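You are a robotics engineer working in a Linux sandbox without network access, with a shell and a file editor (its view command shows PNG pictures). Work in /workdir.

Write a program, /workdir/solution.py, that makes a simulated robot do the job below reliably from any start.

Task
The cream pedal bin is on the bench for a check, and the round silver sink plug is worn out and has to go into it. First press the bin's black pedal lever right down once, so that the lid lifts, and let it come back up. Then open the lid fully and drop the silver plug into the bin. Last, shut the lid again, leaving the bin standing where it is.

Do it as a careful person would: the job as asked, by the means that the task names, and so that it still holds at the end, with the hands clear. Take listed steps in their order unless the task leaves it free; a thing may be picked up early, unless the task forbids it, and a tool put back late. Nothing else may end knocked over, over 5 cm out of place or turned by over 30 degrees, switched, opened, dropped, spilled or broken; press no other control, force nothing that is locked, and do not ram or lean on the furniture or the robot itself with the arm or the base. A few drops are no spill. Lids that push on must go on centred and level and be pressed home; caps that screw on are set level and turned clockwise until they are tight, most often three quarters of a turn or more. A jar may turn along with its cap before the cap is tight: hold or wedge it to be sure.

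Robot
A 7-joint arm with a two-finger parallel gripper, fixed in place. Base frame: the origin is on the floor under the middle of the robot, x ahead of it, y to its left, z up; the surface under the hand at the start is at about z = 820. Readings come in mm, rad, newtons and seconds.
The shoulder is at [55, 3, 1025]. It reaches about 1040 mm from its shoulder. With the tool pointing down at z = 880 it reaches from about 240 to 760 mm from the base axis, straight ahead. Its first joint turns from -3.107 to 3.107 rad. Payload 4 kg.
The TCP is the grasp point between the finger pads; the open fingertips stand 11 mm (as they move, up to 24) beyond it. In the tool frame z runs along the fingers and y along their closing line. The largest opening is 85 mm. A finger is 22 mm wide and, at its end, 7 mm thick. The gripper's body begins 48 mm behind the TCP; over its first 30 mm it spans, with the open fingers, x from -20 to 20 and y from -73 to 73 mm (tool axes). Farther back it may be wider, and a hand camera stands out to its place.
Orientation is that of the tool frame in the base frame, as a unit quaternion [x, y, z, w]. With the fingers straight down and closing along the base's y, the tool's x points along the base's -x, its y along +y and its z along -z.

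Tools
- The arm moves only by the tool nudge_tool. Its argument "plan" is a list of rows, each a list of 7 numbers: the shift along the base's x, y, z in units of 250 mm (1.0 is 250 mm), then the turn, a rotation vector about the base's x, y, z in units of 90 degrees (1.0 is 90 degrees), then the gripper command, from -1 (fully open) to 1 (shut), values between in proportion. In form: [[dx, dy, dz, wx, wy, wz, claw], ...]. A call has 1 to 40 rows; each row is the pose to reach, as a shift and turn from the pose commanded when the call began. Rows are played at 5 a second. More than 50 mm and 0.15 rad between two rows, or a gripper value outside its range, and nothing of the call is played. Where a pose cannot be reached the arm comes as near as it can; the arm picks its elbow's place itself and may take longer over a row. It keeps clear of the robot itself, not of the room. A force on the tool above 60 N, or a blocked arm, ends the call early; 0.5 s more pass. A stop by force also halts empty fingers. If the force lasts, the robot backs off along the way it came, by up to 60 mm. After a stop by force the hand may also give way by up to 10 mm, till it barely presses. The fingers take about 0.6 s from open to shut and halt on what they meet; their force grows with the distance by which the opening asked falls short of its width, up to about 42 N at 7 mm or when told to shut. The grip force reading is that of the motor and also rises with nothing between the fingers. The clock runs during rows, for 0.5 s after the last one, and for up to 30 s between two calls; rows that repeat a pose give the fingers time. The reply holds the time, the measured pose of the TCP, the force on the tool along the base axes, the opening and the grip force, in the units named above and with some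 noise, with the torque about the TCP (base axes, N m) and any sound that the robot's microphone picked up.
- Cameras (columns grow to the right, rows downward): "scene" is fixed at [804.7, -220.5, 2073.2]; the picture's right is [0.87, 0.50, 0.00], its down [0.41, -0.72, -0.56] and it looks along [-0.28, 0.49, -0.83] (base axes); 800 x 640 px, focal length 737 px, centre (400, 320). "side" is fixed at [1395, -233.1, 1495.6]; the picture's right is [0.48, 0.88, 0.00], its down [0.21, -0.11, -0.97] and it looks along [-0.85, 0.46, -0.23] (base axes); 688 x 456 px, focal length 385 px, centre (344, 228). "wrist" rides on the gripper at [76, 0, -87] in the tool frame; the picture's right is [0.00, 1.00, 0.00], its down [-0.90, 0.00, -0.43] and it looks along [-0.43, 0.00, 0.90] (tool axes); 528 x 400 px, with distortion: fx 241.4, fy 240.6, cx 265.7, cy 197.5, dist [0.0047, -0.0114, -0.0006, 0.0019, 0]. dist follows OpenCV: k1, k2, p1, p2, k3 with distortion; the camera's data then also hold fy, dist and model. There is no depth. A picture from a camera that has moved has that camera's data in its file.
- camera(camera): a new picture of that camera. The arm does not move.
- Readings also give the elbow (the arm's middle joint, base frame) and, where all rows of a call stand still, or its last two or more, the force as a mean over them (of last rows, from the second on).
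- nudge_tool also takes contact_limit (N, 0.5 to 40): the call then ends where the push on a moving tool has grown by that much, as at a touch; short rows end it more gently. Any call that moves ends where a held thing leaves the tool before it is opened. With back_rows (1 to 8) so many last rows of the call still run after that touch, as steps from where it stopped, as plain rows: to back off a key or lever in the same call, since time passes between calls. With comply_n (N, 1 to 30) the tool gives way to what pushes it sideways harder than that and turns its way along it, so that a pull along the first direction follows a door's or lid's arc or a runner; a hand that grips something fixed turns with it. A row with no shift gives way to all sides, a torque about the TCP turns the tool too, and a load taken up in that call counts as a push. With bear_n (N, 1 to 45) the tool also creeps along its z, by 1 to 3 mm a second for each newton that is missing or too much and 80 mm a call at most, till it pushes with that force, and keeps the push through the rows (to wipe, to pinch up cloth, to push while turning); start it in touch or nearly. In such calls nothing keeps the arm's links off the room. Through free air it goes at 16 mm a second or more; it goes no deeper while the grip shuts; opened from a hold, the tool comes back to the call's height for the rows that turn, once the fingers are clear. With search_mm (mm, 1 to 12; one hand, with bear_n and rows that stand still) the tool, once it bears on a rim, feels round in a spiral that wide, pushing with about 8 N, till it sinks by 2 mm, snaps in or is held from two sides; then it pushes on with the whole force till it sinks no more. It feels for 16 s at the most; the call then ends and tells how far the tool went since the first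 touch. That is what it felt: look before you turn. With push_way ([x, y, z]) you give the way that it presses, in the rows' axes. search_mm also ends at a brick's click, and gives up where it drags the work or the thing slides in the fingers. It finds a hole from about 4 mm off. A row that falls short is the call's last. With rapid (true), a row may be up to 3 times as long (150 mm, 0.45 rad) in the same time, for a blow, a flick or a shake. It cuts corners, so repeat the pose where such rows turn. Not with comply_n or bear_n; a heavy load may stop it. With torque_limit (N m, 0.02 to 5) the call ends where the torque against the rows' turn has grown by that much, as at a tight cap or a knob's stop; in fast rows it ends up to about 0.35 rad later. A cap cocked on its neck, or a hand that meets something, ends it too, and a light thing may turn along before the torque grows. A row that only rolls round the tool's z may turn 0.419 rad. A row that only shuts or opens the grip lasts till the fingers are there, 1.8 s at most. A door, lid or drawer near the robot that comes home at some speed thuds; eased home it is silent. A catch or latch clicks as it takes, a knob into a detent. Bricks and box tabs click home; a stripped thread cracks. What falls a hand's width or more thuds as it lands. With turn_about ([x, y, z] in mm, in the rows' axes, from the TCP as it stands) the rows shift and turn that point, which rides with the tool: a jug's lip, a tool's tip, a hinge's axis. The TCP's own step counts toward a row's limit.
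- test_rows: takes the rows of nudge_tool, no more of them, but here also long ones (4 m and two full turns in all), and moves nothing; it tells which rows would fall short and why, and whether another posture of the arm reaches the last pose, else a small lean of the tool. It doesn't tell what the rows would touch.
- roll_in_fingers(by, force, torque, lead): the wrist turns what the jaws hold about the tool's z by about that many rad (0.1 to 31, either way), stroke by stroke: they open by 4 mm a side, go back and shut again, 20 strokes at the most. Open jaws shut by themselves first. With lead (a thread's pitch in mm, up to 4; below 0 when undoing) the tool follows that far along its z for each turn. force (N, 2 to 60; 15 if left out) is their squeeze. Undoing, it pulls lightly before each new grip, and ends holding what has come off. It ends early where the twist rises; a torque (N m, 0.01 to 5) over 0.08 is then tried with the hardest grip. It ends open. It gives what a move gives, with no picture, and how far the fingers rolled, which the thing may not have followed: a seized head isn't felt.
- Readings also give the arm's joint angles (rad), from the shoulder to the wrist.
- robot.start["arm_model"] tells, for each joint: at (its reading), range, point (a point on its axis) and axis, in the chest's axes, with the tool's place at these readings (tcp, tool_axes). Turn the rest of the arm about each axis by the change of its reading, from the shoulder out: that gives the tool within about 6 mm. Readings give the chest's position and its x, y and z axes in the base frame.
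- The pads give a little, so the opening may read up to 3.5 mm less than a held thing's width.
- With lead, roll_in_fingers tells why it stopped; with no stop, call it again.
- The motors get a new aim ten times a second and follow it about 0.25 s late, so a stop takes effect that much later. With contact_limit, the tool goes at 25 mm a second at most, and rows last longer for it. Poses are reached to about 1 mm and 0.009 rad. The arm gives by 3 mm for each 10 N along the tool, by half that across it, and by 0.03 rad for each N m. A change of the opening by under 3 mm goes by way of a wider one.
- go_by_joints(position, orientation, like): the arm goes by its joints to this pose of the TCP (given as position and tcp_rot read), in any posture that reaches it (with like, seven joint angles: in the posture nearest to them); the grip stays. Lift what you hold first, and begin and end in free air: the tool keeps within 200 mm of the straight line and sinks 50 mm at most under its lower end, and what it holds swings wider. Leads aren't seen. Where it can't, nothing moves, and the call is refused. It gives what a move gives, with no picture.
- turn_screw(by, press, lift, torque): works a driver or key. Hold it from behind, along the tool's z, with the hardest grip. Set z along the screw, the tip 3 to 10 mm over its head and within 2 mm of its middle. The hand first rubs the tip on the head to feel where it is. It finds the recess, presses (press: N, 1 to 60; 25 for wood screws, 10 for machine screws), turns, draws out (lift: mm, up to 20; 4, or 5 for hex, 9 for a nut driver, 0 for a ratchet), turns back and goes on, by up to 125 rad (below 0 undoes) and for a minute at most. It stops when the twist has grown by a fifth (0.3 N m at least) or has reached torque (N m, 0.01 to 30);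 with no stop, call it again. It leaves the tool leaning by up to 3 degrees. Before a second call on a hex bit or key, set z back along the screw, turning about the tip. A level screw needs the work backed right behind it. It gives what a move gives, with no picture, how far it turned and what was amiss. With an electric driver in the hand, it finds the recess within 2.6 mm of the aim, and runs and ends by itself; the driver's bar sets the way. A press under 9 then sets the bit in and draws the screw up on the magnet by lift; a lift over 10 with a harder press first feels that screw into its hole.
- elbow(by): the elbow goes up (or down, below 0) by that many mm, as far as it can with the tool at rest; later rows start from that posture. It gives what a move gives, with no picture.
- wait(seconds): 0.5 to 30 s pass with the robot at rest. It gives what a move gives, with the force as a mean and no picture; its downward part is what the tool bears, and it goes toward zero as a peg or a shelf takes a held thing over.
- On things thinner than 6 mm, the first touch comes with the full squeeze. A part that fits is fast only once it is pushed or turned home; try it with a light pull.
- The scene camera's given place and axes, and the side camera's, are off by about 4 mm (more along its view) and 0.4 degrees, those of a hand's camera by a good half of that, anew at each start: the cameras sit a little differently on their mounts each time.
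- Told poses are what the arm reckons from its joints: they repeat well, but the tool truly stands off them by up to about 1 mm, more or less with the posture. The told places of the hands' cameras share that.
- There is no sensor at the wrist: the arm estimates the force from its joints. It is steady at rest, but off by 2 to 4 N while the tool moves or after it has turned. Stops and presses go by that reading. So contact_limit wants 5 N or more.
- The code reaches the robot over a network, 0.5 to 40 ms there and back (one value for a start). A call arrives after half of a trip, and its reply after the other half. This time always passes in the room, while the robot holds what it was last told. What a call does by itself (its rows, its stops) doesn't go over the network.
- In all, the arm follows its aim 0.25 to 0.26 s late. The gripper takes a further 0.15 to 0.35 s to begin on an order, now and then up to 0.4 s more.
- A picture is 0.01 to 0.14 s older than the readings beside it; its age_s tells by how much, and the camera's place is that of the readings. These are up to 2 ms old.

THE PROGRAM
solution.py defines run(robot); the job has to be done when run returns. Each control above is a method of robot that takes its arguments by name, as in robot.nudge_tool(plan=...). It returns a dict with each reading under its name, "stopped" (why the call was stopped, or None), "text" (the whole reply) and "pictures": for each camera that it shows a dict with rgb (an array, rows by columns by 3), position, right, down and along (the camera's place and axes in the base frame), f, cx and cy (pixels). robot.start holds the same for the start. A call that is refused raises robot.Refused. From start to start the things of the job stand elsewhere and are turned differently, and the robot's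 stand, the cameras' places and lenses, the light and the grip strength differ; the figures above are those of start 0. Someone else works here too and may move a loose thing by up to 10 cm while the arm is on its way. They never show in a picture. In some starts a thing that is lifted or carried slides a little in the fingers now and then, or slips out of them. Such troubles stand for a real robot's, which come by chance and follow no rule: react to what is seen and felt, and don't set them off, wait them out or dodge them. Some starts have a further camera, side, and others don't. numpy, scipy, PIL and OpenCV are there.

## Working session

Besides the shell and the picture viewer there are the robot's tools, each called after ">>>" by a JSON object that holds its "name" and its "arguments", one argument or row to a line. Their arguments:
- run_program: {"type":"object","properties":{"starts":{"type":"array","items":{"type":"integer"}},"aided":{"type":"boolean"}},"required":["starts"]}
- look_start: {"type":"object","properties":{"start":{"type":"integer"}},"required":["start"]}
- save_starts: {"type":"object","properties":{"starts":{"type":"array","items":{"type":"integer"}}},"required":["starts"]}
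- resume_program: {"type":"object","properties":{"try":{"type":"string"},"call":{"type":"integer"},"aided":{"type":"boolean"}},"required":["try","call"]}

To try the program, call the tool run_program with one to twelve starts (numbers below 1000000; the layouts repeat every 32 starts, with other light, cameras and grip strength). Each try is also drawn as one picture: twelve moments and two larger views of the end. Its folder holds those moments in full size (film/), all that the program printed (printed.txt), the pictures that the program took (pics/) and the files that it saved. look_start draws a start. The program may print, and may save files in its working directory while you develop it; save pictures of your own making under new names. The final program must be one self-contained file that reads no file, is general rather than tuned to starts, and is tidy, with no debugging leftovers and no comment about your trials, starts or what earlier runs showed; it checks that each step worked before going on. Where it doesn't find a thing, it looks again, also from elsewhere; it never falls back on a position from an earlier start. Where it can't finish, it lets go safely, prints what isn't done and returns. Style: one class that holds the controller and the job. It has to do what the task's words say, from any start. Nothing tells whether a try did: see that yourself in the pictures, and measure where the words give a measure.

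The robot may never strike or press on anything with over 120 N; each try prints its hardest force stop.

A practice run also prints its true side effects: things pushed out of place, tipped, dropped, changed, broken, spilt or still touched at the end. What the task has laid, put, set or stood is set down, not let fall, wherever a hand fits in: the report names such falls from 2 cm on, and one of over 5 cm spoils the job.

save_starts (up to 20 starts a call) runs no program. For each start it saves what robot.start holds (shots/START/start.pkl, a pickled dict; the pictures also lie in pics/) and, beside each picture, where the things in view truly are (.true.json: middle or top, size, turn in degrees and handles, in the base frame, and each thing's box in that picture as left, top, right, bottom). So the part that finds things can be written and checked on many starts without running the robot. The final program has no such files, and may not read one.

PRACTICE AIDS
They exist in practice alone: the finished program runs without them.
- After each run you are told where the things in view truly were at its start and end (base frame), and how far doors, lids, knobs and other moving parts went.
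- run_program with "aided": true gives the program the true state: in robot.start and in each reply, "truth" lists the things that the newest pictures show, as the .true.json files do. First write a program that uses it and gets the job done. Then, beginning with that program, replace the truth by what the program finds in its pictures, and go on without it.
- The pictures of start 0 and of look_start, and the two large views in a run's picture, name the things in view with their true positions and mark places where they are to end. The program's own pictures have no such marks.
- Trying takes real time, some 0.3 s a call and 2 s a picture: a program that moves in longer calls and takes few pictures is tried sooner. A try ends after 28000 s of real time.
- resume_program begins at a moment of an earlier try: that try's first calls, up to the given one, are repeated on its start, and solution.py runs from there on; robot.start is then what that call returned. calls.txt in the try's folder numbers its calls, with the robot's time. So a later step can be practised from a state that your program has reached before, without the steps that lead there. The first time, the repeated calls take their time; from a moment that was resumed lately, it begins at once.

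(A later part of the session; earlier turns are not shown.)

```bash
cd /workdir && cmp solution.py final_v18.py && wc solution.py && cat solution.py
```

```text
 1153  7187 59294 solution.py
"""Pedal bin: tread the pedal once, open the lid, drop the sink plug in, shut the lid.

Lengths are in mm and poses are 4 x 4 matrices in the base frame. Most geometry works on
stacks of poses, so that many ways to do a step can be compared on a model of the arm.
"""
import itertools
import warnings

import cv2
import numpy as np
from scipy import ndimage
from scipy.spatial import ConvexHull
from scipy.spatial.transform import Rotation

UP = np.array([0.0, 0.0, 1.0])
BENCH = 820.0

# The bin. Radii count from its axis, heights from the floor.
BIN_RADIUS = 125.0
HINGE_Z = BENCH + 349
LID_STOP = np.radians(94)
TAB_RADIUS = 145.0
PEDAL_RADIUS = 150.0
PEDAL_UP, PEDAL_DOWN = BENCH + 44, BENCH + 14.5

# The lid's angle at each pose of the paths that open and shut it.
OPENING = np.radians([0, 0, 0, 0, 8, 16, 24, 32, 40, 48, 56, 64, 72, 80, 87, 93.5, 93.5, 93.5])
CLOSING = np.radians([94, 94, 94, 88, 81, 75, 68, 61, 54, 47, 40, 32, 24, 15, 6, 0, 0, 0, 0])

# The plug.
PLUG_RADIUS = 34.0
KNOB_HEIGHT = 19.5
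# How it can lie after a fall, as the knob's bearing and tilt: on its knob, or on knob and rim.
OVERTURNED = np.radians([(0, 180)] + [(bearing, 138) for bearing in range(0, 360, 20)])

# The hand and the robot's own camera mast.
OPEN, SHUT = 85.0, 0.0
HAND_CAMERA = np.array([76.0, 0.0, -87.0, 1.0])
MAST = np.array([-50.0, 165.0])
MAST_HEAD = np.array([-20.0, 160.0, 1543.0])
# The right half of the open hand as its own camera sees it, in units of the focal length.
HAND_IN_VIEW = np.array([(0.36, 0.13), (0.49, 0.13), (0.75, 0.42), (1.2, 0.46), (1.2, 0.9),
                         (0, 0.9), (0, 0.66), (0.43, 0.66), (0.34, 0.3)])


def unit(v):
    return v / np.linalg.norm(v, axis=-1, keepdims=True)


def dot(a, b):
    return np.sum(a * b, axis=-1, keepdims=True)


def within(values, bounds):
    return ((values > bounds[0]) & (values < bounds[1])).all(axis=-1)


def level(angle):
    """The horizontal unit vector with this bearing."""
    return np.stack([np.cos(angle), np.sin(angle), np.zeros_like(angle)], axis=-1)


def pose(position, z, x):
    """The pose with the given z axis and an x axis as near to x as can be."""
    position, z, x = np.broadcast_arrays(position, unit(z), x)
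    x = unit(x - z * dot(x, z))
    out = np.zeros(z.shape[:-1] + (4, 4))
    out[..., :3, :] = np.stack([x, np.cross(z, x), z, position], axis=-1)
    out[..., 3, 3] = 1
    return out


def shifted(poses, by):
    out = np.array(poses)
    out[..., :3, 3] += by
    return out


def turn_between(a, b):
    """The rotation vector (base axes) that takes pose a to pose b."""
    turn = b[..., :3, :3] @ np.swapaxes(a[..., :3, :3], -1, -2)
    vectors = Rotation.from_matrix(turn.reshape(-1, 3, 3)).as_rotvec()
    return vectors.reshape(turn.shape[:-1])


def slab_distance(*excess):
    """Signed distance to a box or cylinder, from how far a point is beyond each bound."""
    excess = np.stack(np.broadcast_arrays(*excess))
    return np.linalg.norm(np.maximum(excess, 0), axis=0) + np.minimum(excess.max(axis=0), 0)


def choices(*lists):
    """All combinations of the listed values, as one column for each list."""
    return np.array(list(itertools.product(*lists)), float).T[..., None]


def leaning(point, back, tilt, bearing, roll):
    """The hand pointing down at a point from back away, its wrist tilted towards a bearing.

    With no roll the hand's camera is on its upper side.
    """
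    back, tilt, roll = (np.asarray(v, float)[..., None] for v in (back, tilt, roll))
    z = -UP * np.cos(tilt) - level(bearing) * np.sin(tilt)
    x = UP * np.sin(tilt) - level(bearing) * np.cos(tilt)
    return pose(point - back * z, z, x * np.cos(roll) + np.cross(z, x) * np.sin(roll))


def bearing_of(v):
    return np.arctan2(v[..., 1], v[..., 0])


def round_solid(*profile, centre=0.0):
    """A solid of revolution through the given (radius, height) points."""
    ring = level(np.linspace(0, 2 * np.pi, 12 + int(0.42 * max(profile)[0]), endpoint=False))
    return ConvexHull(np.vstack([radius * ring + [centre, 0, z] for radius, z in profile]))


def plate(xs, width, zs, corner):
    """A flat block with rounded corners."""
    ring = corner * level(np.linspace(0, 2 * np.pi, 12, endpoint=False))
    inner = choices([xs[0] + corner, xs[1] - corner], [corner - width / 2, width / 2 - corner], zs)
    return ConvexHull((inner.T + ring[:, None]).reshape(-1, 3))


def bin_frames(states):
    """Frames of the round body, of what turns with the bin, and of the lid at its hinge.

    A state is x, y, height over the bench, the pedal's bearing and the lid's angle.
    """
    foot, front, lid = states[..., :3] + BENCH * UP, level(states[..., 3]), states[..., 4:]
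    hinge = foot + (HINGE_Z - BENCH) * UP - BIN_RADIUS * front
    return (pose(foot, UP, level(0.0)), pose(foot, UP, front),
            pose(hinge, UP * np.cos(lid) - front * np.sin(lid),
                 front * np.cos(lid) + UP * np.sin(lid)))


def bin_shift(a, b):
    """How far the tab moves at most between two places of the bin (x, y and bearing)."""
    return np.linalg.norm(a[:2] - b[:2]) + TAB_RADIUS * np.linalg.norm(level(a[2]) - level(b[2]))


def plug_frames(states):
    """The frame of the plug's disc. A state is x, y, height, the knob's bearing and its tilt."""
    front, tilt = level(states[..., 3]), states[..., 4:]
    on_rim = PLUG_RADIUS * abs(np.sin(tilt)) + np.maximum(2.5 * np.cos(tilt), -np.cos(tilt))
    on_knob = 7 * abs(np.sin(tilt)) - 24.5 * np.cos(tilt)
    centre = states[..., :3] + (BENCH + np.maximum(on_rim, on_knob)) * UP
    return (pose(centre, UP * np.cos(tilt) + front * np.sin(tilt), np.cross(UP, front)),)


# A model is a function that gives its frames, and its parts: (solid, its frame, its tone).
BIN = bin_frames, [
    (round_solid((123.5, 0), (123.5, 27)), 0, "dark"),                  # foot
    (round_solid((122, 27), (122, 337)), 0, "cream"),                   # wall
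    (round_solid((123, 337), (123, 349)), 0, "dark"),                   # rim
    (plate((124, 174.5), 95, (36, 42), 13), 1, "dark"),                 # pedal
    (plate((-126, -116), 70, (320, 351), 2), 1, "dark"),                # hinge
    (round_solid((125, -2), (125, 6.5), (112, 20.5), (78, 33), (10, 42), centre=125), 2, "cream"),
    (plate((238, 269), 70, (0.5, 6), 8), 2, "dark")]                    # tab
# From afar the plug is a plain disc. From near by it is a dish with a thin rim,
# which has a knob on top and a dark hole underneath.
KNOB = round_solid((5, 12), (10, 16), (10, 20.5), (5, 24.5)), 0, "shiny"
RIM = round_solid((PLUG_RADIUS, -0.5), (PLUG_RADIUS, 0)), 0, "shiny"
PLUG_AFAR = plug_frames, [
    (round_solid((PLUG_RADIUS, -1), (PLUG_RADIUS, 1), (28, 4)), 0, "shiny"), KNOB]
PLUG_TOP = plug_frames, [RIM, (round_solid((27.5, 3), (27.5, 4)), 0, "shiny"), KNOB]
PLUG_UNDERSIDE = plug_frames, [RIM, (round_solid((27.5, 3), (27.5, 3.5)), 0, "shiny"),
                               (round_solid((5.5, 4.5), (5.5, 5)), 0, "dark")]

# For each tone, the mixes of red, green and blue in which its outline shows best.
MIXES = {"dark": [(-0.33, -0.33, -0.33)], "cream": [(2.5, 0, -2)], "white": [(0.5, 0.5, 0.5)],
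         "shiny": [(0.33, 0.33, 0.33), (3, -4, 1)]}
# Bounds on the logarithms of red / green, green and blue / green: the plug's own,
# and by how much those of the bench differ from them.
SILVER = (-0.12, -0.7, -0.12), (0.22, 2.0, 0.18)
GREENER = (-0.17, -0.8, -0.09), (-0.02, 0.8, 0.08)


class PedalBinJob:
    """The controller (arm model, motion, sight) and the steps of the job."""

    def __init__(self, robot):
        self.robot = robot
        self.reading = robot.start
        self.aim = self.measured()
        self.opening = OPEN
        self.heard = ""
        self.bin = None
        self.place_afar = None
        self.lid = 0.0
        self.plug = None
        self.handled = False
        self.fixed_cameras = [name for name in ("scene", "side") if name in robot.start["pictures"]]
        self.sightings = []
        self.vain_looks = []
        self.mount_error = np.zeros(3)
        self.load_arm(robot.start)

    # ---------------------------------------------------------------- model of the arm

    def load_arm(self, start):
        model = start["arm_model"]
        axes, origin = np.array(start["chest axes"]), np.array(start["chest position"])
        self.model_at = np.array(model["at"])
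        self.low, self.high = np.array(model["range"]).T
        self.joint_points = np.vstack([model["point"], model["tcp"]]) @ axes + origin
        self.joint_axes = unit(np.array(model["axis"]) @ axes)
        self.tool_axes = Rotation.from_matrix((np.array(model["tool_axes"]) @ axes).T).as_matrix()
        self.shoulder = np.append(self.joint_points[0, :2], self.joint_points[1, 2])
        self.limbs = np.linalg.norm(np.diff(self.joint_points[1::2], axis=0), axis=1)

    def forward(self, joints):
        """The tool's pose, and a point on each joint's axis with its direction."""
        turn = np.broadcast_to(np.eye(3), joints.shape[:-1] + (3, 3))
        point = np.broadcast_to(self.joint_points[0], joints.shape[:-1] + (3,))
        points, axes = [], []
        for i, axis in enumerate(self.joint_axes):
            points.append(point)
            axes.append(turn @ axis)
            k = np.cross(np.eye(3), axis)
            by = (joints[..., i] - self.model_at[i])[..., None, None]
            turn = turn @ (np.eye(3) + np.sin(by) * k + (1 - np.cos(by)) * (k @ k))
            point = point + turn @ (self.joint_points[i + 1] - self.joint_points[i])
        tool = turn @ self.tool_axes
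        return pose(point, tool[..., 2], tool[..., 0]), np.stack(points, -2), np.stack(axes, -2)

    def reach(self, joints, goals, rounds=3):
        """Bring postures to poses with least joint motion; also tells which got there."""
        for _ in range(rounds):
            tool, points, axes = self.forward(joints)
            miss = np.hstack([(goals - tool)[:, :3, 3] / 300, turn_between(tool, goals)])
            sweep = np.cross(axes, tool[:, None, :3, 3] - points) / 300
            jt = np.concatenate([sweep, axes], axis=-1)
            normal = np.swapaxes(jt, 1, 2) @ jt + 1e-3 * np.eye(6)
            joints = joints + (jt @ np.linalg.solve(normal, miss[..., None]))[..., 0]
        return joints, np.linalg.norm(miss, axis=1) < 0.01

    def postures(self, goals):
        """Elbow-up postures for each pose: five swings of the elbow, two bends of the wrist."""
        upper, fore, hand = self.limbs
        line = (goals[:, :3, 3] - hand * goals[:, :3, 2] - self.shoulder)[:, None]
        span = np.clip(np.linalg.norm(line, axis=-1, keepdims=True), 200, upper + fore - 1)
        along = unit(line)
        side = unit(np.cross(UP, along))
        swing = np.array([0, -0.45, 0.45, -0.9, 0.9])[:, None]
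        out = np.cross(along, side) * np.cos(swing) + side * np.sin(swing)
        rise = np.arccos((upper ** 2 + span ** 2 - fore ** 2) / (2 * upper * span))
        elbow = upper * (along * np.cos(rise) + out * np.sin(rise))
        hinge, forearm = np.cross(out, along), span * along - elbow
        first, second = (pose(elbow, z, np.cross(hinge, z))[..., :3, :3] for z in (elbow, forearm))
        straight = self.forward(np.zeros(7))[0][:3, :3]
        third = np.swapaxes(second, -1, -2) @ goals[:, None, :3, :3] @ straight.T
        with warnings.catch_warnings():
            warnings.simplefilter("ignore")
            shoulder, wrist = (Rotation.from_matrix(m.reshape(-1, 3, 3)).as_euler("ZYZ")
                               for m in (first, third))
        bend = np.arccos(dot(unit(elbow), unit(forearm))).reshape(-1, 1)
        joints = np.hstack([shoulder * [1, 1, -1], bend, wrist * [-1, 1, -1]])
        flipped = joints * [1, 1, 1, 1, 1, -1, 1] + [0, 0, 0, 0, np.pi, 0, np.pi]
        both = np.stack([joints, flipped], axis=1).reshape(len(goals), -1, 7)
        return (both + np.pi) % (2 * np.pi) - np.pi

    def joint_room(self, joints):
        return np.minimum(joints - self.low, self.high - joints).min(axis=-1)

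    def balls(self, joints, fingers=True):
        """The arm and hand as a chain of balls: their centres and radii."""
        tool, points, _ = self.forward(joints)
        hand = [(0, 0, -255, 46), (0, 0, -205, 46), (0, 0, -155, 46), (0, 0, -110, 44),
                (55, 0, -160, 45), (78, 0, -97, 32)]
        if fingers:
            hand += [(0, 42, -55, 34), (0, -42, -55, 34), (0, 0, 15, 38),
                     (0, 42, -5, 20), (0, -42, -5, 20)]
        hand = np.array(hand, float)
        shoulder, elbow, wrist = (points[..., i, None, :] for i in (1, 3, 5))
        share = np.linspace(0.25, 1, 4)[:, None]
        balls = np.concatenate([
            shoulder + share * (elbow - shoulder), elbow + share * (wrist - elbow),
            tool[..., None, :3, 3] + hand[:, :3] @ np.swapaxes(tool[..., :3, :3], -1, -2)], -2)
        return balls, np.concatenate([[55, 50, 60, 75, 60, 50, 50, 68], hand[:, 3]])

    def clearance(self, joints, lid, fingers=True, floor=BENCH):
        """The least gap between the arm and the bench, the bin or the robot's body."""
        balls, radii = self.balls(joints, fingers)
        flat, z = balls[..., :2], balls[..., 2]
        column = slab_distance(np.linalg.norm(flat - self.shoulder[:2], axis=-1) - 65,
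                               z - self.shoulder[2] - 60)
        column[..., :4] = np.inf
        mast = slab_distance(np.linalg.norm(flat - MAST, axis=-1) - 30, z - MAST_HEAD[2])
        head = slab_distance(*np.moveaxis(abs(balls - MAST_HEAD) - [60, 90, 38], -1, 0))
        # The robot watches its own parts itself, so a smaller gap to them will do.
        gaps = [z - floor, radii + 3 * (np.min([column, mast, head], axis=0) - radii)]
        if self.bin is None:
            # Until the bin is found, it may stand anywhere that is not close to the robot.
            gaps.append(slab_distance(430 - np.linalg.norm(flat - self.shoulder[:2], axis=-1),
                                      z - HINGE_Z - 45))
        else:
            outside = np.linalg.norm(flat - self.bin[:2], axis=-1) - BIN_RADIUS
            gaps.append(slab_distance(outside, z - HINGE_Z + 80))
            gaps.append(slab_distance(abs(outside + 4) - 4, z - HINGE_Z))
            frame = self.lid_frame(lid)
            out, across, height = np.moveaxis(
                (balls - frame[..., None, :3, 3]) @ frame[..., :3, :3], -1, 0)
            gaps.append(slab_distance(np.hypot(out - BIN_RADIUS, across) - BIN_RADIUS,
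                                      abs(height - 13) - 17))
            gaps.append(slab_distance(abs(out - 258) - 15, abs(across) - 38, abs(height - 2) - 3))
        return (np.min(gaps, axis=0) - radii).min(axis=-1)

    def lid_frame(self, angle):
        """The lid's frame at the hinge: x towards the tab, z out of the dome."""
        return bin_frames(self.bin_state(angle))[2]

    def bin_state(self, lid):
        return np.stack(np.broadcast_arrays(*self.bin[:2], 0.0, self.bin[2], lid), axis=-1)
< truncated lines 317-860 >
            seen = self.see_lid(self.fixed_cameras)
            lifted = self.lid > np.radians(40 if on_stop else 62) if seen else on_stop
            travel = PEDAL_UP - PEDAL_DOWN
            if self.aim[2, 3] < path[3, 2, 3] + travel - 12:
                self.move(shifted(path[3], (travel - 12) * UP), 8, slack=20)
                self.move(shifted(path[3], (travel - 2) * UP), 1, slack=20)
            self.move(path[2::-1])
            self.check_lid(self.fixed_cameras)
            if lifted:
                return
            if on_stop:
                raise RuntimeError("the pedal goes down, but the lid does not lift")
        raise RuntimeError("the pedal does not go down")

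    def tread(self, bottom):
        """Push until the force climbs while the hand stays: the pedal is then on its stop."""
        free, height = self.reading["ft_force"][2], np.inf
        for beyond in range(4, 22, 3):
            went = self.move(shifted(bottom, -beyond * UP), 15, slack=30, contact_limit=35)
            before, height = height, self.reading["position"][2]
            if not went or (self.reading["ft_force"][2] - free > 17 and before - height < 1):
                return abs(height - bottom[2, 3]) < 6
        return False

    # ---------------------------------------------------------------- the lid

    def hook(self, angle, pitch, yaw, spot, roll):
        """The open hand with one fingertip at a spot given in the lid's frame.

        The fingers point at the hinge, turned by yaw in the lid's plane and by pitch towards
        its dome; the other finger is on the dome's side. roll (1 or -1) swaps the two.
        """
        pitch, roll = pitch[..., None], roll[..., None]
        z = UP * np.sin(pitch) - level(yaw) * np.cos(pitch)
        y = UP * np.cos(pitch) + level(yaw) * np.sin(pitch)
        tcp = spot + y * OPEN / 2 - z * self.fingertip(OPEN)
        return self.lid_frame(angle) @ pose(tcp, z, roll * np.cross(y, z))

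    @staticmethod
    def under_tab(pitch, yaw):
        """The spot at which a fingertip bears the tab and stays clear of the bin's wall."""
        out = 2 * BIN_RADIUS + 8 + 11 * abs(np.sin(yaw)) + 4 * np.sin(np.maximum(pitch, 0))
        overlap = 14 / np.maximum(np.cos(yaw), 0.35)
        return np.stack([out, 0 * out, 1.5 + overlap * np.tan(np.minimum(pitch, 0))], axis=-1)

    def opening_paths(self):
        """Ways to slide a finger under the tab, swing the lid to its stop and draw back."""
        *angles, roll = choices([-35, -20, -5], [0, -25, 25, -45, 45], [40, 60, 80, 100],
                                [0, -30, 30, -60, 60, -85, 85], [1, -1])
        pitch0, yaw0, pitch1, yaw1 = np.radians(angles)
        share = np.maximum(OPENING, self.lid) / LID_STOP
        pitch, yaw = pitch0 + share * (pitch1 - pitch0), yaw0 + share * (yaw1 - yaw0)
        spot = self.under_tab(pitch, yaw)
        spot[:, :3, 2] += [45, -12, -12]
        paths = self.hook(share * LID_STOP, pitch, yaw, spot, roll)
        for k, back in ((0, 80), (1, 30), (-2, 40), (-1, 90)):
            paths[:, k, :3, 3] -= back * paths[:, k, :3, 2]
        costs = (0.6 * abs(pitch0 + 0.1) + 0.5 * yaw0 ** 2 + 0.15 * abs(yaw1)
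                 + 0.2 * abs(pitch1 - 1.2))
        return paths, costs[:, 0]

    def closing_paths(self):
        """Ways to take the lid's edge between the open fingers, tip it and ease it down.

        The finger behind pulls the lid over its balance; the finger in front then bears it,
        slides out to the tab and lets the lid down on the rim.
        """
        *angles, roll = choices([-35, -20, -5], [0, -25, 25, -45, 45], [40, 50, 60, 68],
                                [0, -40, 40, -60, 60, -80, 80, -100, 100], [0, -22, 22], [1, -1])
        pitch0, yaw0, pitch1, where, skew = np.radians(angles)
        degrees = np.degrees(CLOSING)
        tipped, slid, turned = (np.interp(degrees, span, [1, 0])
                                for span in ([68, 94], [40, 68], [6, 68]))
        steep = np.maximum(pitch1 - np.radians(60), 0)
        bearing_pitch = np.radians(40) + 1.5 * steep
        pitch = pitch1 + tipped * (bearing_pitch - pitch1) + turned * (pitch0 - bearing_pitch)
        yaw = where + skew + turned * (yaw0 - where - skew)
        radius, thickness = np.where(where == 0, TAB_RADIUS, BIN_RADIUS), 8
        edge = [BIN_RADIUS, 0, thickness] + radius[..., None] * level(where)
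        depth, span = 28 - 50 * steep, OPEN - 6
        inwards = span * np.sin(pitch) + depth * np.cos(pitch) - 11 * abs(np.tan(skew))
        height = depth * np.sin(pitch) - span * np.cos(pitch)
        around_edge = edge - inwards[..., None] * level(yaw) + height[..., None] * UP
        around_edge[:, degrees < 68] = around_edge[:, [np.argmin(abs(degrees - 68))]]
        spot = around_edge + slid[:, None] * (self.under_tab(pitch, yaw) - around_edge)
        spot[:, -3:, 2] -= 12
        paths = self.hook(np.minimum(CLOSING, self.lid), pitch, yaw, spot, roll)
        for k, back in ((0, 90), (1, 45), (-2, 40), (-1, 80)):
            paths[:, k, :3, 3] -= back * paths[:, k, :3, 2]
        costs = (0.6 * abs(pitch0 + 0.1) + 0.5 * yaw0 ** 2 + pitch1 + 0.3 * abs(skew)
                 + 0.15 * where ** 2 + 8 * steep)
        return paths, costs[:, 0]

    def swing_lid(self, path, gentle_from):
        """Feel into the hold at the start of a path, follow it and draw the hand back."""
        if self.move(path[:2], 80) and self.move(path[2], 40, contact_limit=8):
            legs = (path[3], 40), (path[4:gentle_from], 80), (path[gentle_from:-2], 10)
            for goals, speed in legs:
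                if not self.move(goals, speed):
                    break
        self.move(shifted(self.aim, -80 * self.aim[:3, 2]), 100)
        self.check_lid(["wrist", "scene"])

    def open_lid(self):
        for _ in range(3):
            self.swing_lid(self.line_up(self.opening_paths, np.maximum(OPENING, self.lid)), -3)
            if self.lid == LID_STOP:
                return
        raise RuntimeError("the lid does not stay fully open")

    def shut_lid(self):
        for _ in range(3):
            if self.lid > 0:
                self.swing_lid(self.line_up(self.closing_paths, np.minimum(CLOSING, self.lid)), -4)
        if self.lid > 0:
            raise RuntimeError("the lid does not shut")

    @staticmethod
    def fingertip(opening):
        """How far the fingertips stand beyond the TCP."""
        return np.interp(opening, [0, 20, 40, 60, OPEN], [24, 24, 22.5, 19, 11])

    # ---------------------------------------------------------------- the plug

    def grasp_paths(self, plug):
        """Ways to take an upright plug by its knob, or an overturned one across its disc."""
        disc = plug_frames(plug)[0]
        inward = bearing_of(self.shoulder - disc[:3, 3])
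        tilts, approach = [0, 12, 22, 30, 38, 46, 54], np.array([130, 85, 40, 0])
        if disc[2, 2] > 0.5:
            tilt, turn, roll = np.radians(choices(tilts, [0, -30, 30, -60, 60, -90, 90], [0, 180]))
            backs = approach + self.fingertip(20) - (9 - 9 * np.sin(tilt)) / np.cos(tilt)
            knob = disc[:3, 3] + KNOB_HEIGHT * disc[:3, 2]
            paths = leaning(knob, backs, tilt, inward + turn, roll)
        else:
            tilt, turn, roll = np.radians(choices(tilts, range(-180, 180, 10), [0, 180]))
            backs = approach + max(0, BENCH + 28 - disc[2, 3])
            paths = leaning(disc[:3, 3], backs, tilt, inward + turn, roll)
        askew = paths[:, :1, :3, 1] @ disc[:3, 2]
        knuckles = paths[:, -1, :2] @ np.array([[0, 73, -55, 1], [0, -73, -55, 1]]).T
        gap = np.linalg.norm(knuckles - self.bin[:2, None], axis=1).min(axis=1) - BIN_RADIUS
        facing = abs(unit(paths[:, 2:3, :3] @ HAND_CAMERA - disc[:3, 3]) @ disc[:3, 2])
        costs = 2.5 * tilt + 0.1 * abs(turn) + 40 * askew ** 2 + 6 * np.maximum(0.65 - facing, 0)
        return paths, costs[:, 0] + (np.maximum(35 - gap, 0) / 12) ** 2

    def approach_plug(self):
        """Find the plug and bring the hand over it. Gives its state and the index of a grasp."""
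        noted, self.plug, visited = self.plug, None, []
        for plug in itertools.chain([noted], map(self.plug_afar, self.views())):
            if plug is None or sum(np.linalg.norm(plug[:2] - spot) < 20 for spot in visited) > 2:
                continue
            visited.append(plug[:2])
            for _ in range(4):
                self.grip(OPEN)
                index = self.begin(*self.grasp_paths(plug), self.lid)
                if index is None:
                    break
                before, plug = plug, self.plug_near(plug)
                if plug is None:
                    self.vain_looks.append(self.aim)
                    break
                if self.plug_shift(before, plug) < 30:
                    return plug, index
        return None, None

    def plug_shift(self, before, after):
        """How far the plug has moved; infinite if it lies so that it needs another grasp."""
        change = (plug_frames(after)[0] - plug_frames(before)[0])[:3]
        same_grasp = abs(change[2, 2]) < 1 and abs(change[:, 2] @ self.aim[:3, 1]) < 0.3
        return np.linalg.norm(change[:, 3]) if same_grasp else np.inf

    def take_plug(self, plug, index):
        """Close in until the plug lies where the hand aims, then grip and lift it."""
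        path = self.grasp_paths(plug)[0][index]
        near = self.move(path[:3])
        for _ in range(3):
            before, plug = plug, self.plug_near(plug) if near else None
            if plug is None:
                self.vain_looks.append(path[0])
            if plug is None or self.plug_shift(before, plug) > 30:
                self.plug = before if plug is None else plug
                break
            path = self.grasp_paths(plug)[0][index]
            if self.plug_shift(before, plug) > 5:
                near = self.move(path[2], 60)
                continue
            self.grip(OPEN if plug[4] else 50)
            if self.move(path[2:], 60, contact_limit=12):
                self.grip(SHUT)
                self.handled = True
                if self.holding() and self.move(shifted(self.aim, 70 * UP), 60) and self.holding():
                    return True
                self.grip(OPEN)
            break
        self.move(path[0])
        return False

    def carry_paths(self):
        """Ways from here to a spot beside the bin's mouth, over its middle and down into it."""
        tilt, turn, way, radius = choices(
            np.radians([10, 20, 30, 40, 50]), np.radians([0, -30, 30, -60, 60, -90, 90, 180]),
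            np.radians(range(-120, 121, 30)), [230, 330])
        centre = np.append(self.bin[:2], HINGE_Z)
        inward = bearing_of(self.shoulder - centre)
        beside = radius[..., None] * level(bearing_of(self.aim[:3, 3] - centre) + way)
        spots = centre + beside * [[1], [0], [0]] + [[70], [70], [-10]] * UP
        paths = [np.concatenate([self.blend(self.aim, a, 10), self.blend(a, b, 5), [c]])
                 for a, b, c in leaning(spots, 25, tilt, inward, turn)]
        return np.array(paths), (tilt + 0.6 * abs(way) + 0.2 * abs(turn) + radius / 300)[:, 0]

    def carry_plug(self):
        """Let the plug go in the bin's mouth, or else set it down. True if heard to land inside."""
        lifted, self.heard = self.joints(), ""
        paths, costs = self.carry_paths()
        ranked = self.rank(paths, costs, self.lid, lifted, fingers=True)
        path = next((paths[i] for i, _ in ranked[:30] if self.in_reach(paths[i])), None)
        if path is None:
            index = self.begin(paths[:, -2:], costs, self.lid, fingers=True)
            path = None if index is None else paths[index, -2:]
        if path is not None and self.move(path[:-1], 120):
            self.move(path[-1], 80)
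        if self.over_mouth(50):
            self.grip(min(OPEN, self.reading["width"] + 25))
            self.move(shifted(self.aim, max(HINGE_Z + 90 - self.aim[2, 3], 0) * UP))
            return "thud" in self.heard
        if self.holding():
            self.travel(lifted)
            self.set_down()
        return False

    def over_mouth(self, radius):
        return np.linalg.norm(self.aim[:2, 3] - self.bin[:2]) < radius

    def set_down(self):
        """Lower what the hand holds until it touches, let go and rise."""
        self.move(shifted(self.aim, (BENCH + 20 - self.aim[2, 3]) * UP), 40, contact_limit=8)
        self.grip(OPEN)
        self.move(shifted(self.aim, 80 * UP))

    def plug_in_bin(self):
        """Look into the bin from where the hand is, then from right over its mouth."""
        if self.plug_shows_in_bin():
            return True
        tilt, turn = np.radians(choices([15, 25, 33, 40, 47], [0, -25, 25, -50, 50]))
        spot = np.append(self.bin[:2], HINGE_Z + 70)
        paths = leaning(spot, 25, tilt, bearing_of(self.shoulder - spot) + turn, 0)
        self.begin(paths, 2 * abs(tilt[:, 0] - 0.4), self.lid, fingers=True)
        return self.plug_shows_in_bin()

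    def drop_plug(self):
        for _ in range(12):
            plug, index = self.approach_plug()
            if plug is not None and self.take_plug(plug, index) and self.carry_plug():
                return
            if (plug is None or self.over_mouth(BIN_RADIUS + 50)) and self.plug_in_bin():
                return
            if plug is None:
                raise RuntimeError("the plug is not seen within reach, nor in the bin")
        raise RuntimeError("the plug cannot be brought to the bin")

    # ---------------------------------------------------------------- the whole job

    def attempt(self, step):
        """Do a step; if it fails, say why."""
        try:
            step()
            return True
        except (RuntimeError, self.robot.Refused) as trouble:
            print(f"Stopped: {trouble}.")
            return False

    def withdraw(self):
        """Set down what the hand still holds, and draw it up and away from the bin."""
        if self.holding():
            self.set_down()
        self.grip(OPEN)
        if self.bin is not None and self.lid == 0:
            away = level(bearing_of(self.aim[:2, 3] - self.bin[:2]))
            self.move(shifted(self.aim, 40 * away + 120 * UP))

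    def run(self):
        steps = [("press the pedal", self.press_pedal), ("open the lid", self.open_lid),
                 ("drop the plug into the bin", self.drop_plug), ("shut the lid", self.shut_lid)]
        if self.attempt(self.find_bin):
            while steps and self.attempt(steps[0][1]):
                steps.pop(0)
        self.attempt(self.withdraw)
        if len(steps) > 1 and self.lid > 0 and self.attempt(self.shut_lid):
            steps.pop()
            self.attempt(self.withdraw)
        print("Not done: " + ", ".join(name for name, _ in steps) + "." if steps else "Done.")


def run(robot):
    PedalBinJob(robot).run()
```

```bash
cd /workdir && ls runs/038_start1093/ && cat runs/038_start1093/log.txt | tail -40; cat runs/038_start1093/printed.txt | tail
```

```text
calls.txt
film
film.png
log.txt
p01_scene_views.pkl
p02_wrist_check_bin.pkl
p03_wrist_see_lid.pkl
p04_scene_see_lid.pkl
p05_wrist_plug_near.pkl
p06_wrist_plug_near.pkl
p07_scene_views.pkl
p08_wrist_views.pkl
p09_side_views.pkl
p10_wrist_views.pkl
p11_scene_views.pkl
p12_wrist_views.pkl
p13_scene_views.pkl
p14_wrist_views.pkl
p15_scene_views.pkl
p16_wrist_views.pkl
p17_scene_views.pkl
p18_wrist_views.pkl
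p19_scene_views.pkl
p20_wrist_views.pkl
p21_scene_views.pkl
p22_wrist_views.pkl
p23_scene_views.pkl
p24_wrist_views.pkl
p25_scene_views.pkl
p26_wrist_views.pkl
p27_scene_views.pkl
p28_wrist_views.pkl
p29_scene_views.pkl
p30_wrist_views.pkl
p31_scene_views.pkl
p32_wrist_views.pkl
p33_scene_views.pkl
p34_wrist_views.pkl
p35_scene_views.pkl
p36_wrist_views.pkl
p37_scene_views.pkl
p38_wrist_plug_shows_in_bin.pkl
p39_wrist_plug_shows_in_bin.pkl
pics
printed.txt
solution.py
start.pkl
route [166.9 127.1 127.1   1.9]
   220.3 [530.8, -507.5, 1253.6] F [0.9, -1.2, 0.9] w 85.1 q [-0.84, 0.58, -0.06, 0.55, 0.04, 1.4, -0.01]   [94.0, [749.0, 152.0, 992.0]] 
   221.6 [642.0, -375.1, 1255.3] F [1.3, -1.5, 0.0] w 85.1 q [-0.59, 0.59, -0.03, 0.54, 0.02, 1.41, -0.0]   [94.0, [749.0, 152.0, 992.0]] 
   223.0 [717.1, -239.3, 1250.2] F [-0.8, -2.2, -1.2] w 85.1 q [-0.35, 0.6, 0.0, 0.54, -0.0, 1.4, 0.0]   [94.0, [749.0, 152.0, 992.0]] 
   224.0 [717.0, -240.2, 1250.1] F [-0.95, -2.06, -0.03] w 85.1 q [-0.35, 0.6, 0.0, 0.54, -0.0, 1.4, 0.0]   [94.0, [749.0, 152.0, 992.0]] 
pic 30 wrist views
pic 31 scene views
route [128.4  34.1  34.1   2.7]
   230.6 [621.8, -79.2, 1273.0] F [0.8, -1.3, 0.0] w 85.1 q [-0.12, 0.3, 0.01, 0.9, 0.03, 1.44, 0.21]   [94.0, [749.0, 152.0, 992.0]] 
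   232.8 [657.6, 88.0, 1311.2] F [0.4, -0.7, 0.4] w 85.1 q [0.18, 0.33, 0.01, 0.79, 0.06, 1.38, 0.09]   [94.0, [749.0, 152.0, 992.0]] 
   234.3 [717.3, 239.3, 1250.5] F [0.3, -1.4, 0.9] w 85.1 q [0.34, 0.6, -0.03, 0.53, 0.03, 1.4, -0.0]   [94.0, [749.0, 152.0, 992.0]] 
   235.3 [717.6, 238.7, 1250.3] F [-0.05, -1.55, -0.15] w 85.1 q [0.34, 0.6, -0.04, 0.54, 0.03, 1.4, -0.0]   [94.0, [749.0, 152.0, 992.0]] 
pic 32 wrist views
pic 33 scene views
route [ 35.2  35.2 167.    2.3]
   241.1 [621.8, 346.3, 1367.1] F [0.6, 1.0, -0.1] w 85.1 q [0.52, 0.48, -0.09, 0.45, 0.05, 1.44, 0.05]   [94.0, [749.0, 152.0, 992.0]] 
   243.4 [524.1, 493.0, 1313.0] F [-0.9, -0.2, 0.2] w 85.1 q [0.82, 0.53, -0.02, 0.49, 0.06, 1.43, -0.09]   [94.0, [749.0, 152.0, 992.0]] 
   244.7 [408.9, 606.2, 1250.4] F [-0.3, -1.1, 0.4] w 85.1 q [1.04, 0.6, -0.01, 0.55, 0.01, 1.39, -0.0]   [94.0, [749.0, 152.0, 992.0]] 
   245.7 [410.8, 605.7, 1249.9] F [-0.15, -0.49, 0.67] w 85.1 q [1.04, 0.6, -0.01, 0.54, 0.01, 1.39, -0.0]   [94.0, [749.0, 152.0, 992.0]] 
pic 34 wrist views
pic 35 scene views
route [167.   79.4  79.4   2.1]
   251.2 [261.3, 660.9, 1253.0] F [-0.1, -0.4, 1.3] w 85.1 q [1.21, 0.6, -0.21, 0.53, 0.16, 1.42, -0.04]   [94.0, [749.0, 152.0, 992.0]] 
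   253.2 [89.3, 691.3, 1254.5] F [0.0, 0.1, 1.3] w 85.1 q [1.42, 0.61, -0.38, 0.52, 0.29, 1.43, -0.08]   [94.0, [749.0, 152.0, 992.0]] 
   254.3 [-61.0, 690.0, 1249.6] F [0.4, -0.4, -0.1] w 85.1 q [1.6, 0.64, -0.54, 0.52, 0.44, 1.43, -0.13]   [94.0, [749.0, 152.0, 992.0]] 
   255.3 [-60.5, 689.6, 1250.1] F [-0.35, 0.12, 0.85] w 85.1 q [1.59, 0.64, -0.55, 0.52, 0.44, 1.42, -0.13]   [94.0, [749.0, 152.0, 992.0]] 
pic 36 wrist views
pic 37 scene views
   259.2 [-60.5, 689.6, 1250.0] F [-1.09, 0.44, 0.67] w 85.1 q [1.59, 0.64, -0.55, 0.52, 0.44, 1.42, -0.13]   [94.0, [-421.0, 542.0, 13.0], [749.0, 152.0, 992.0]] 
pic 38 wrist plug_shows_in_bin
inside 0 0
route [73.  72.6 93.6  4.1]
   262.6 [315.4, 594.5, 1349.4] F [-0.5, 0.0, 1.5] w 85.1 q [1.1, 0.48, -0.38, 0.51, 0.4, 1.47, -0.16]   [94.0, [-421.0, 542.0, 13.0], [749.0, 152.0, 992.0]] 
   264.3 [547.8, 416.4, 1372.9] F [-0.9, 0.1, 0.6] w 85.1 q [0.73, 0.43, -0.22, 0.53, 0.38, 1.43, -0.36]   [94.0, [-421.0, 542.0, 13.0], [749.0, 152.0, 992.0]] 
   265.9 [738.1, 154.1, 1257.9] F [0.7, -0.1, 0.7] w 85.1 q [0.38, 0.58, -0.01, 0.6, 0.39, 1.37, -0.57]   [94.0, [-421.0, 542.0, 13.0], [749.0, 152.0, 992.0]] 
   266.9 [737.4, 155.6, 1257.9] F [0.43, -0.39, 0.79] w 85.1 q [0.38, 0.58, -0.01, 0.6, 0.39, 1.37, -0.57]   [94.0, [-421.0, 542.0, 13.0], [749.0, 152.0, 992.0]] 
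pic 39 wrist plug_shows_in_bin
inside 2348 [array([0.17, 0.32, 0.34, 1.22]), np.int64(944)]
Stopped: the plug is not seen within reach, nor in the bin.
Not done: drop the plug into the bin.
Stopped: the plug is not seen within reach, nor in the bin. cpu 80
Not done: drop the plug into the bin. cpu 80
```

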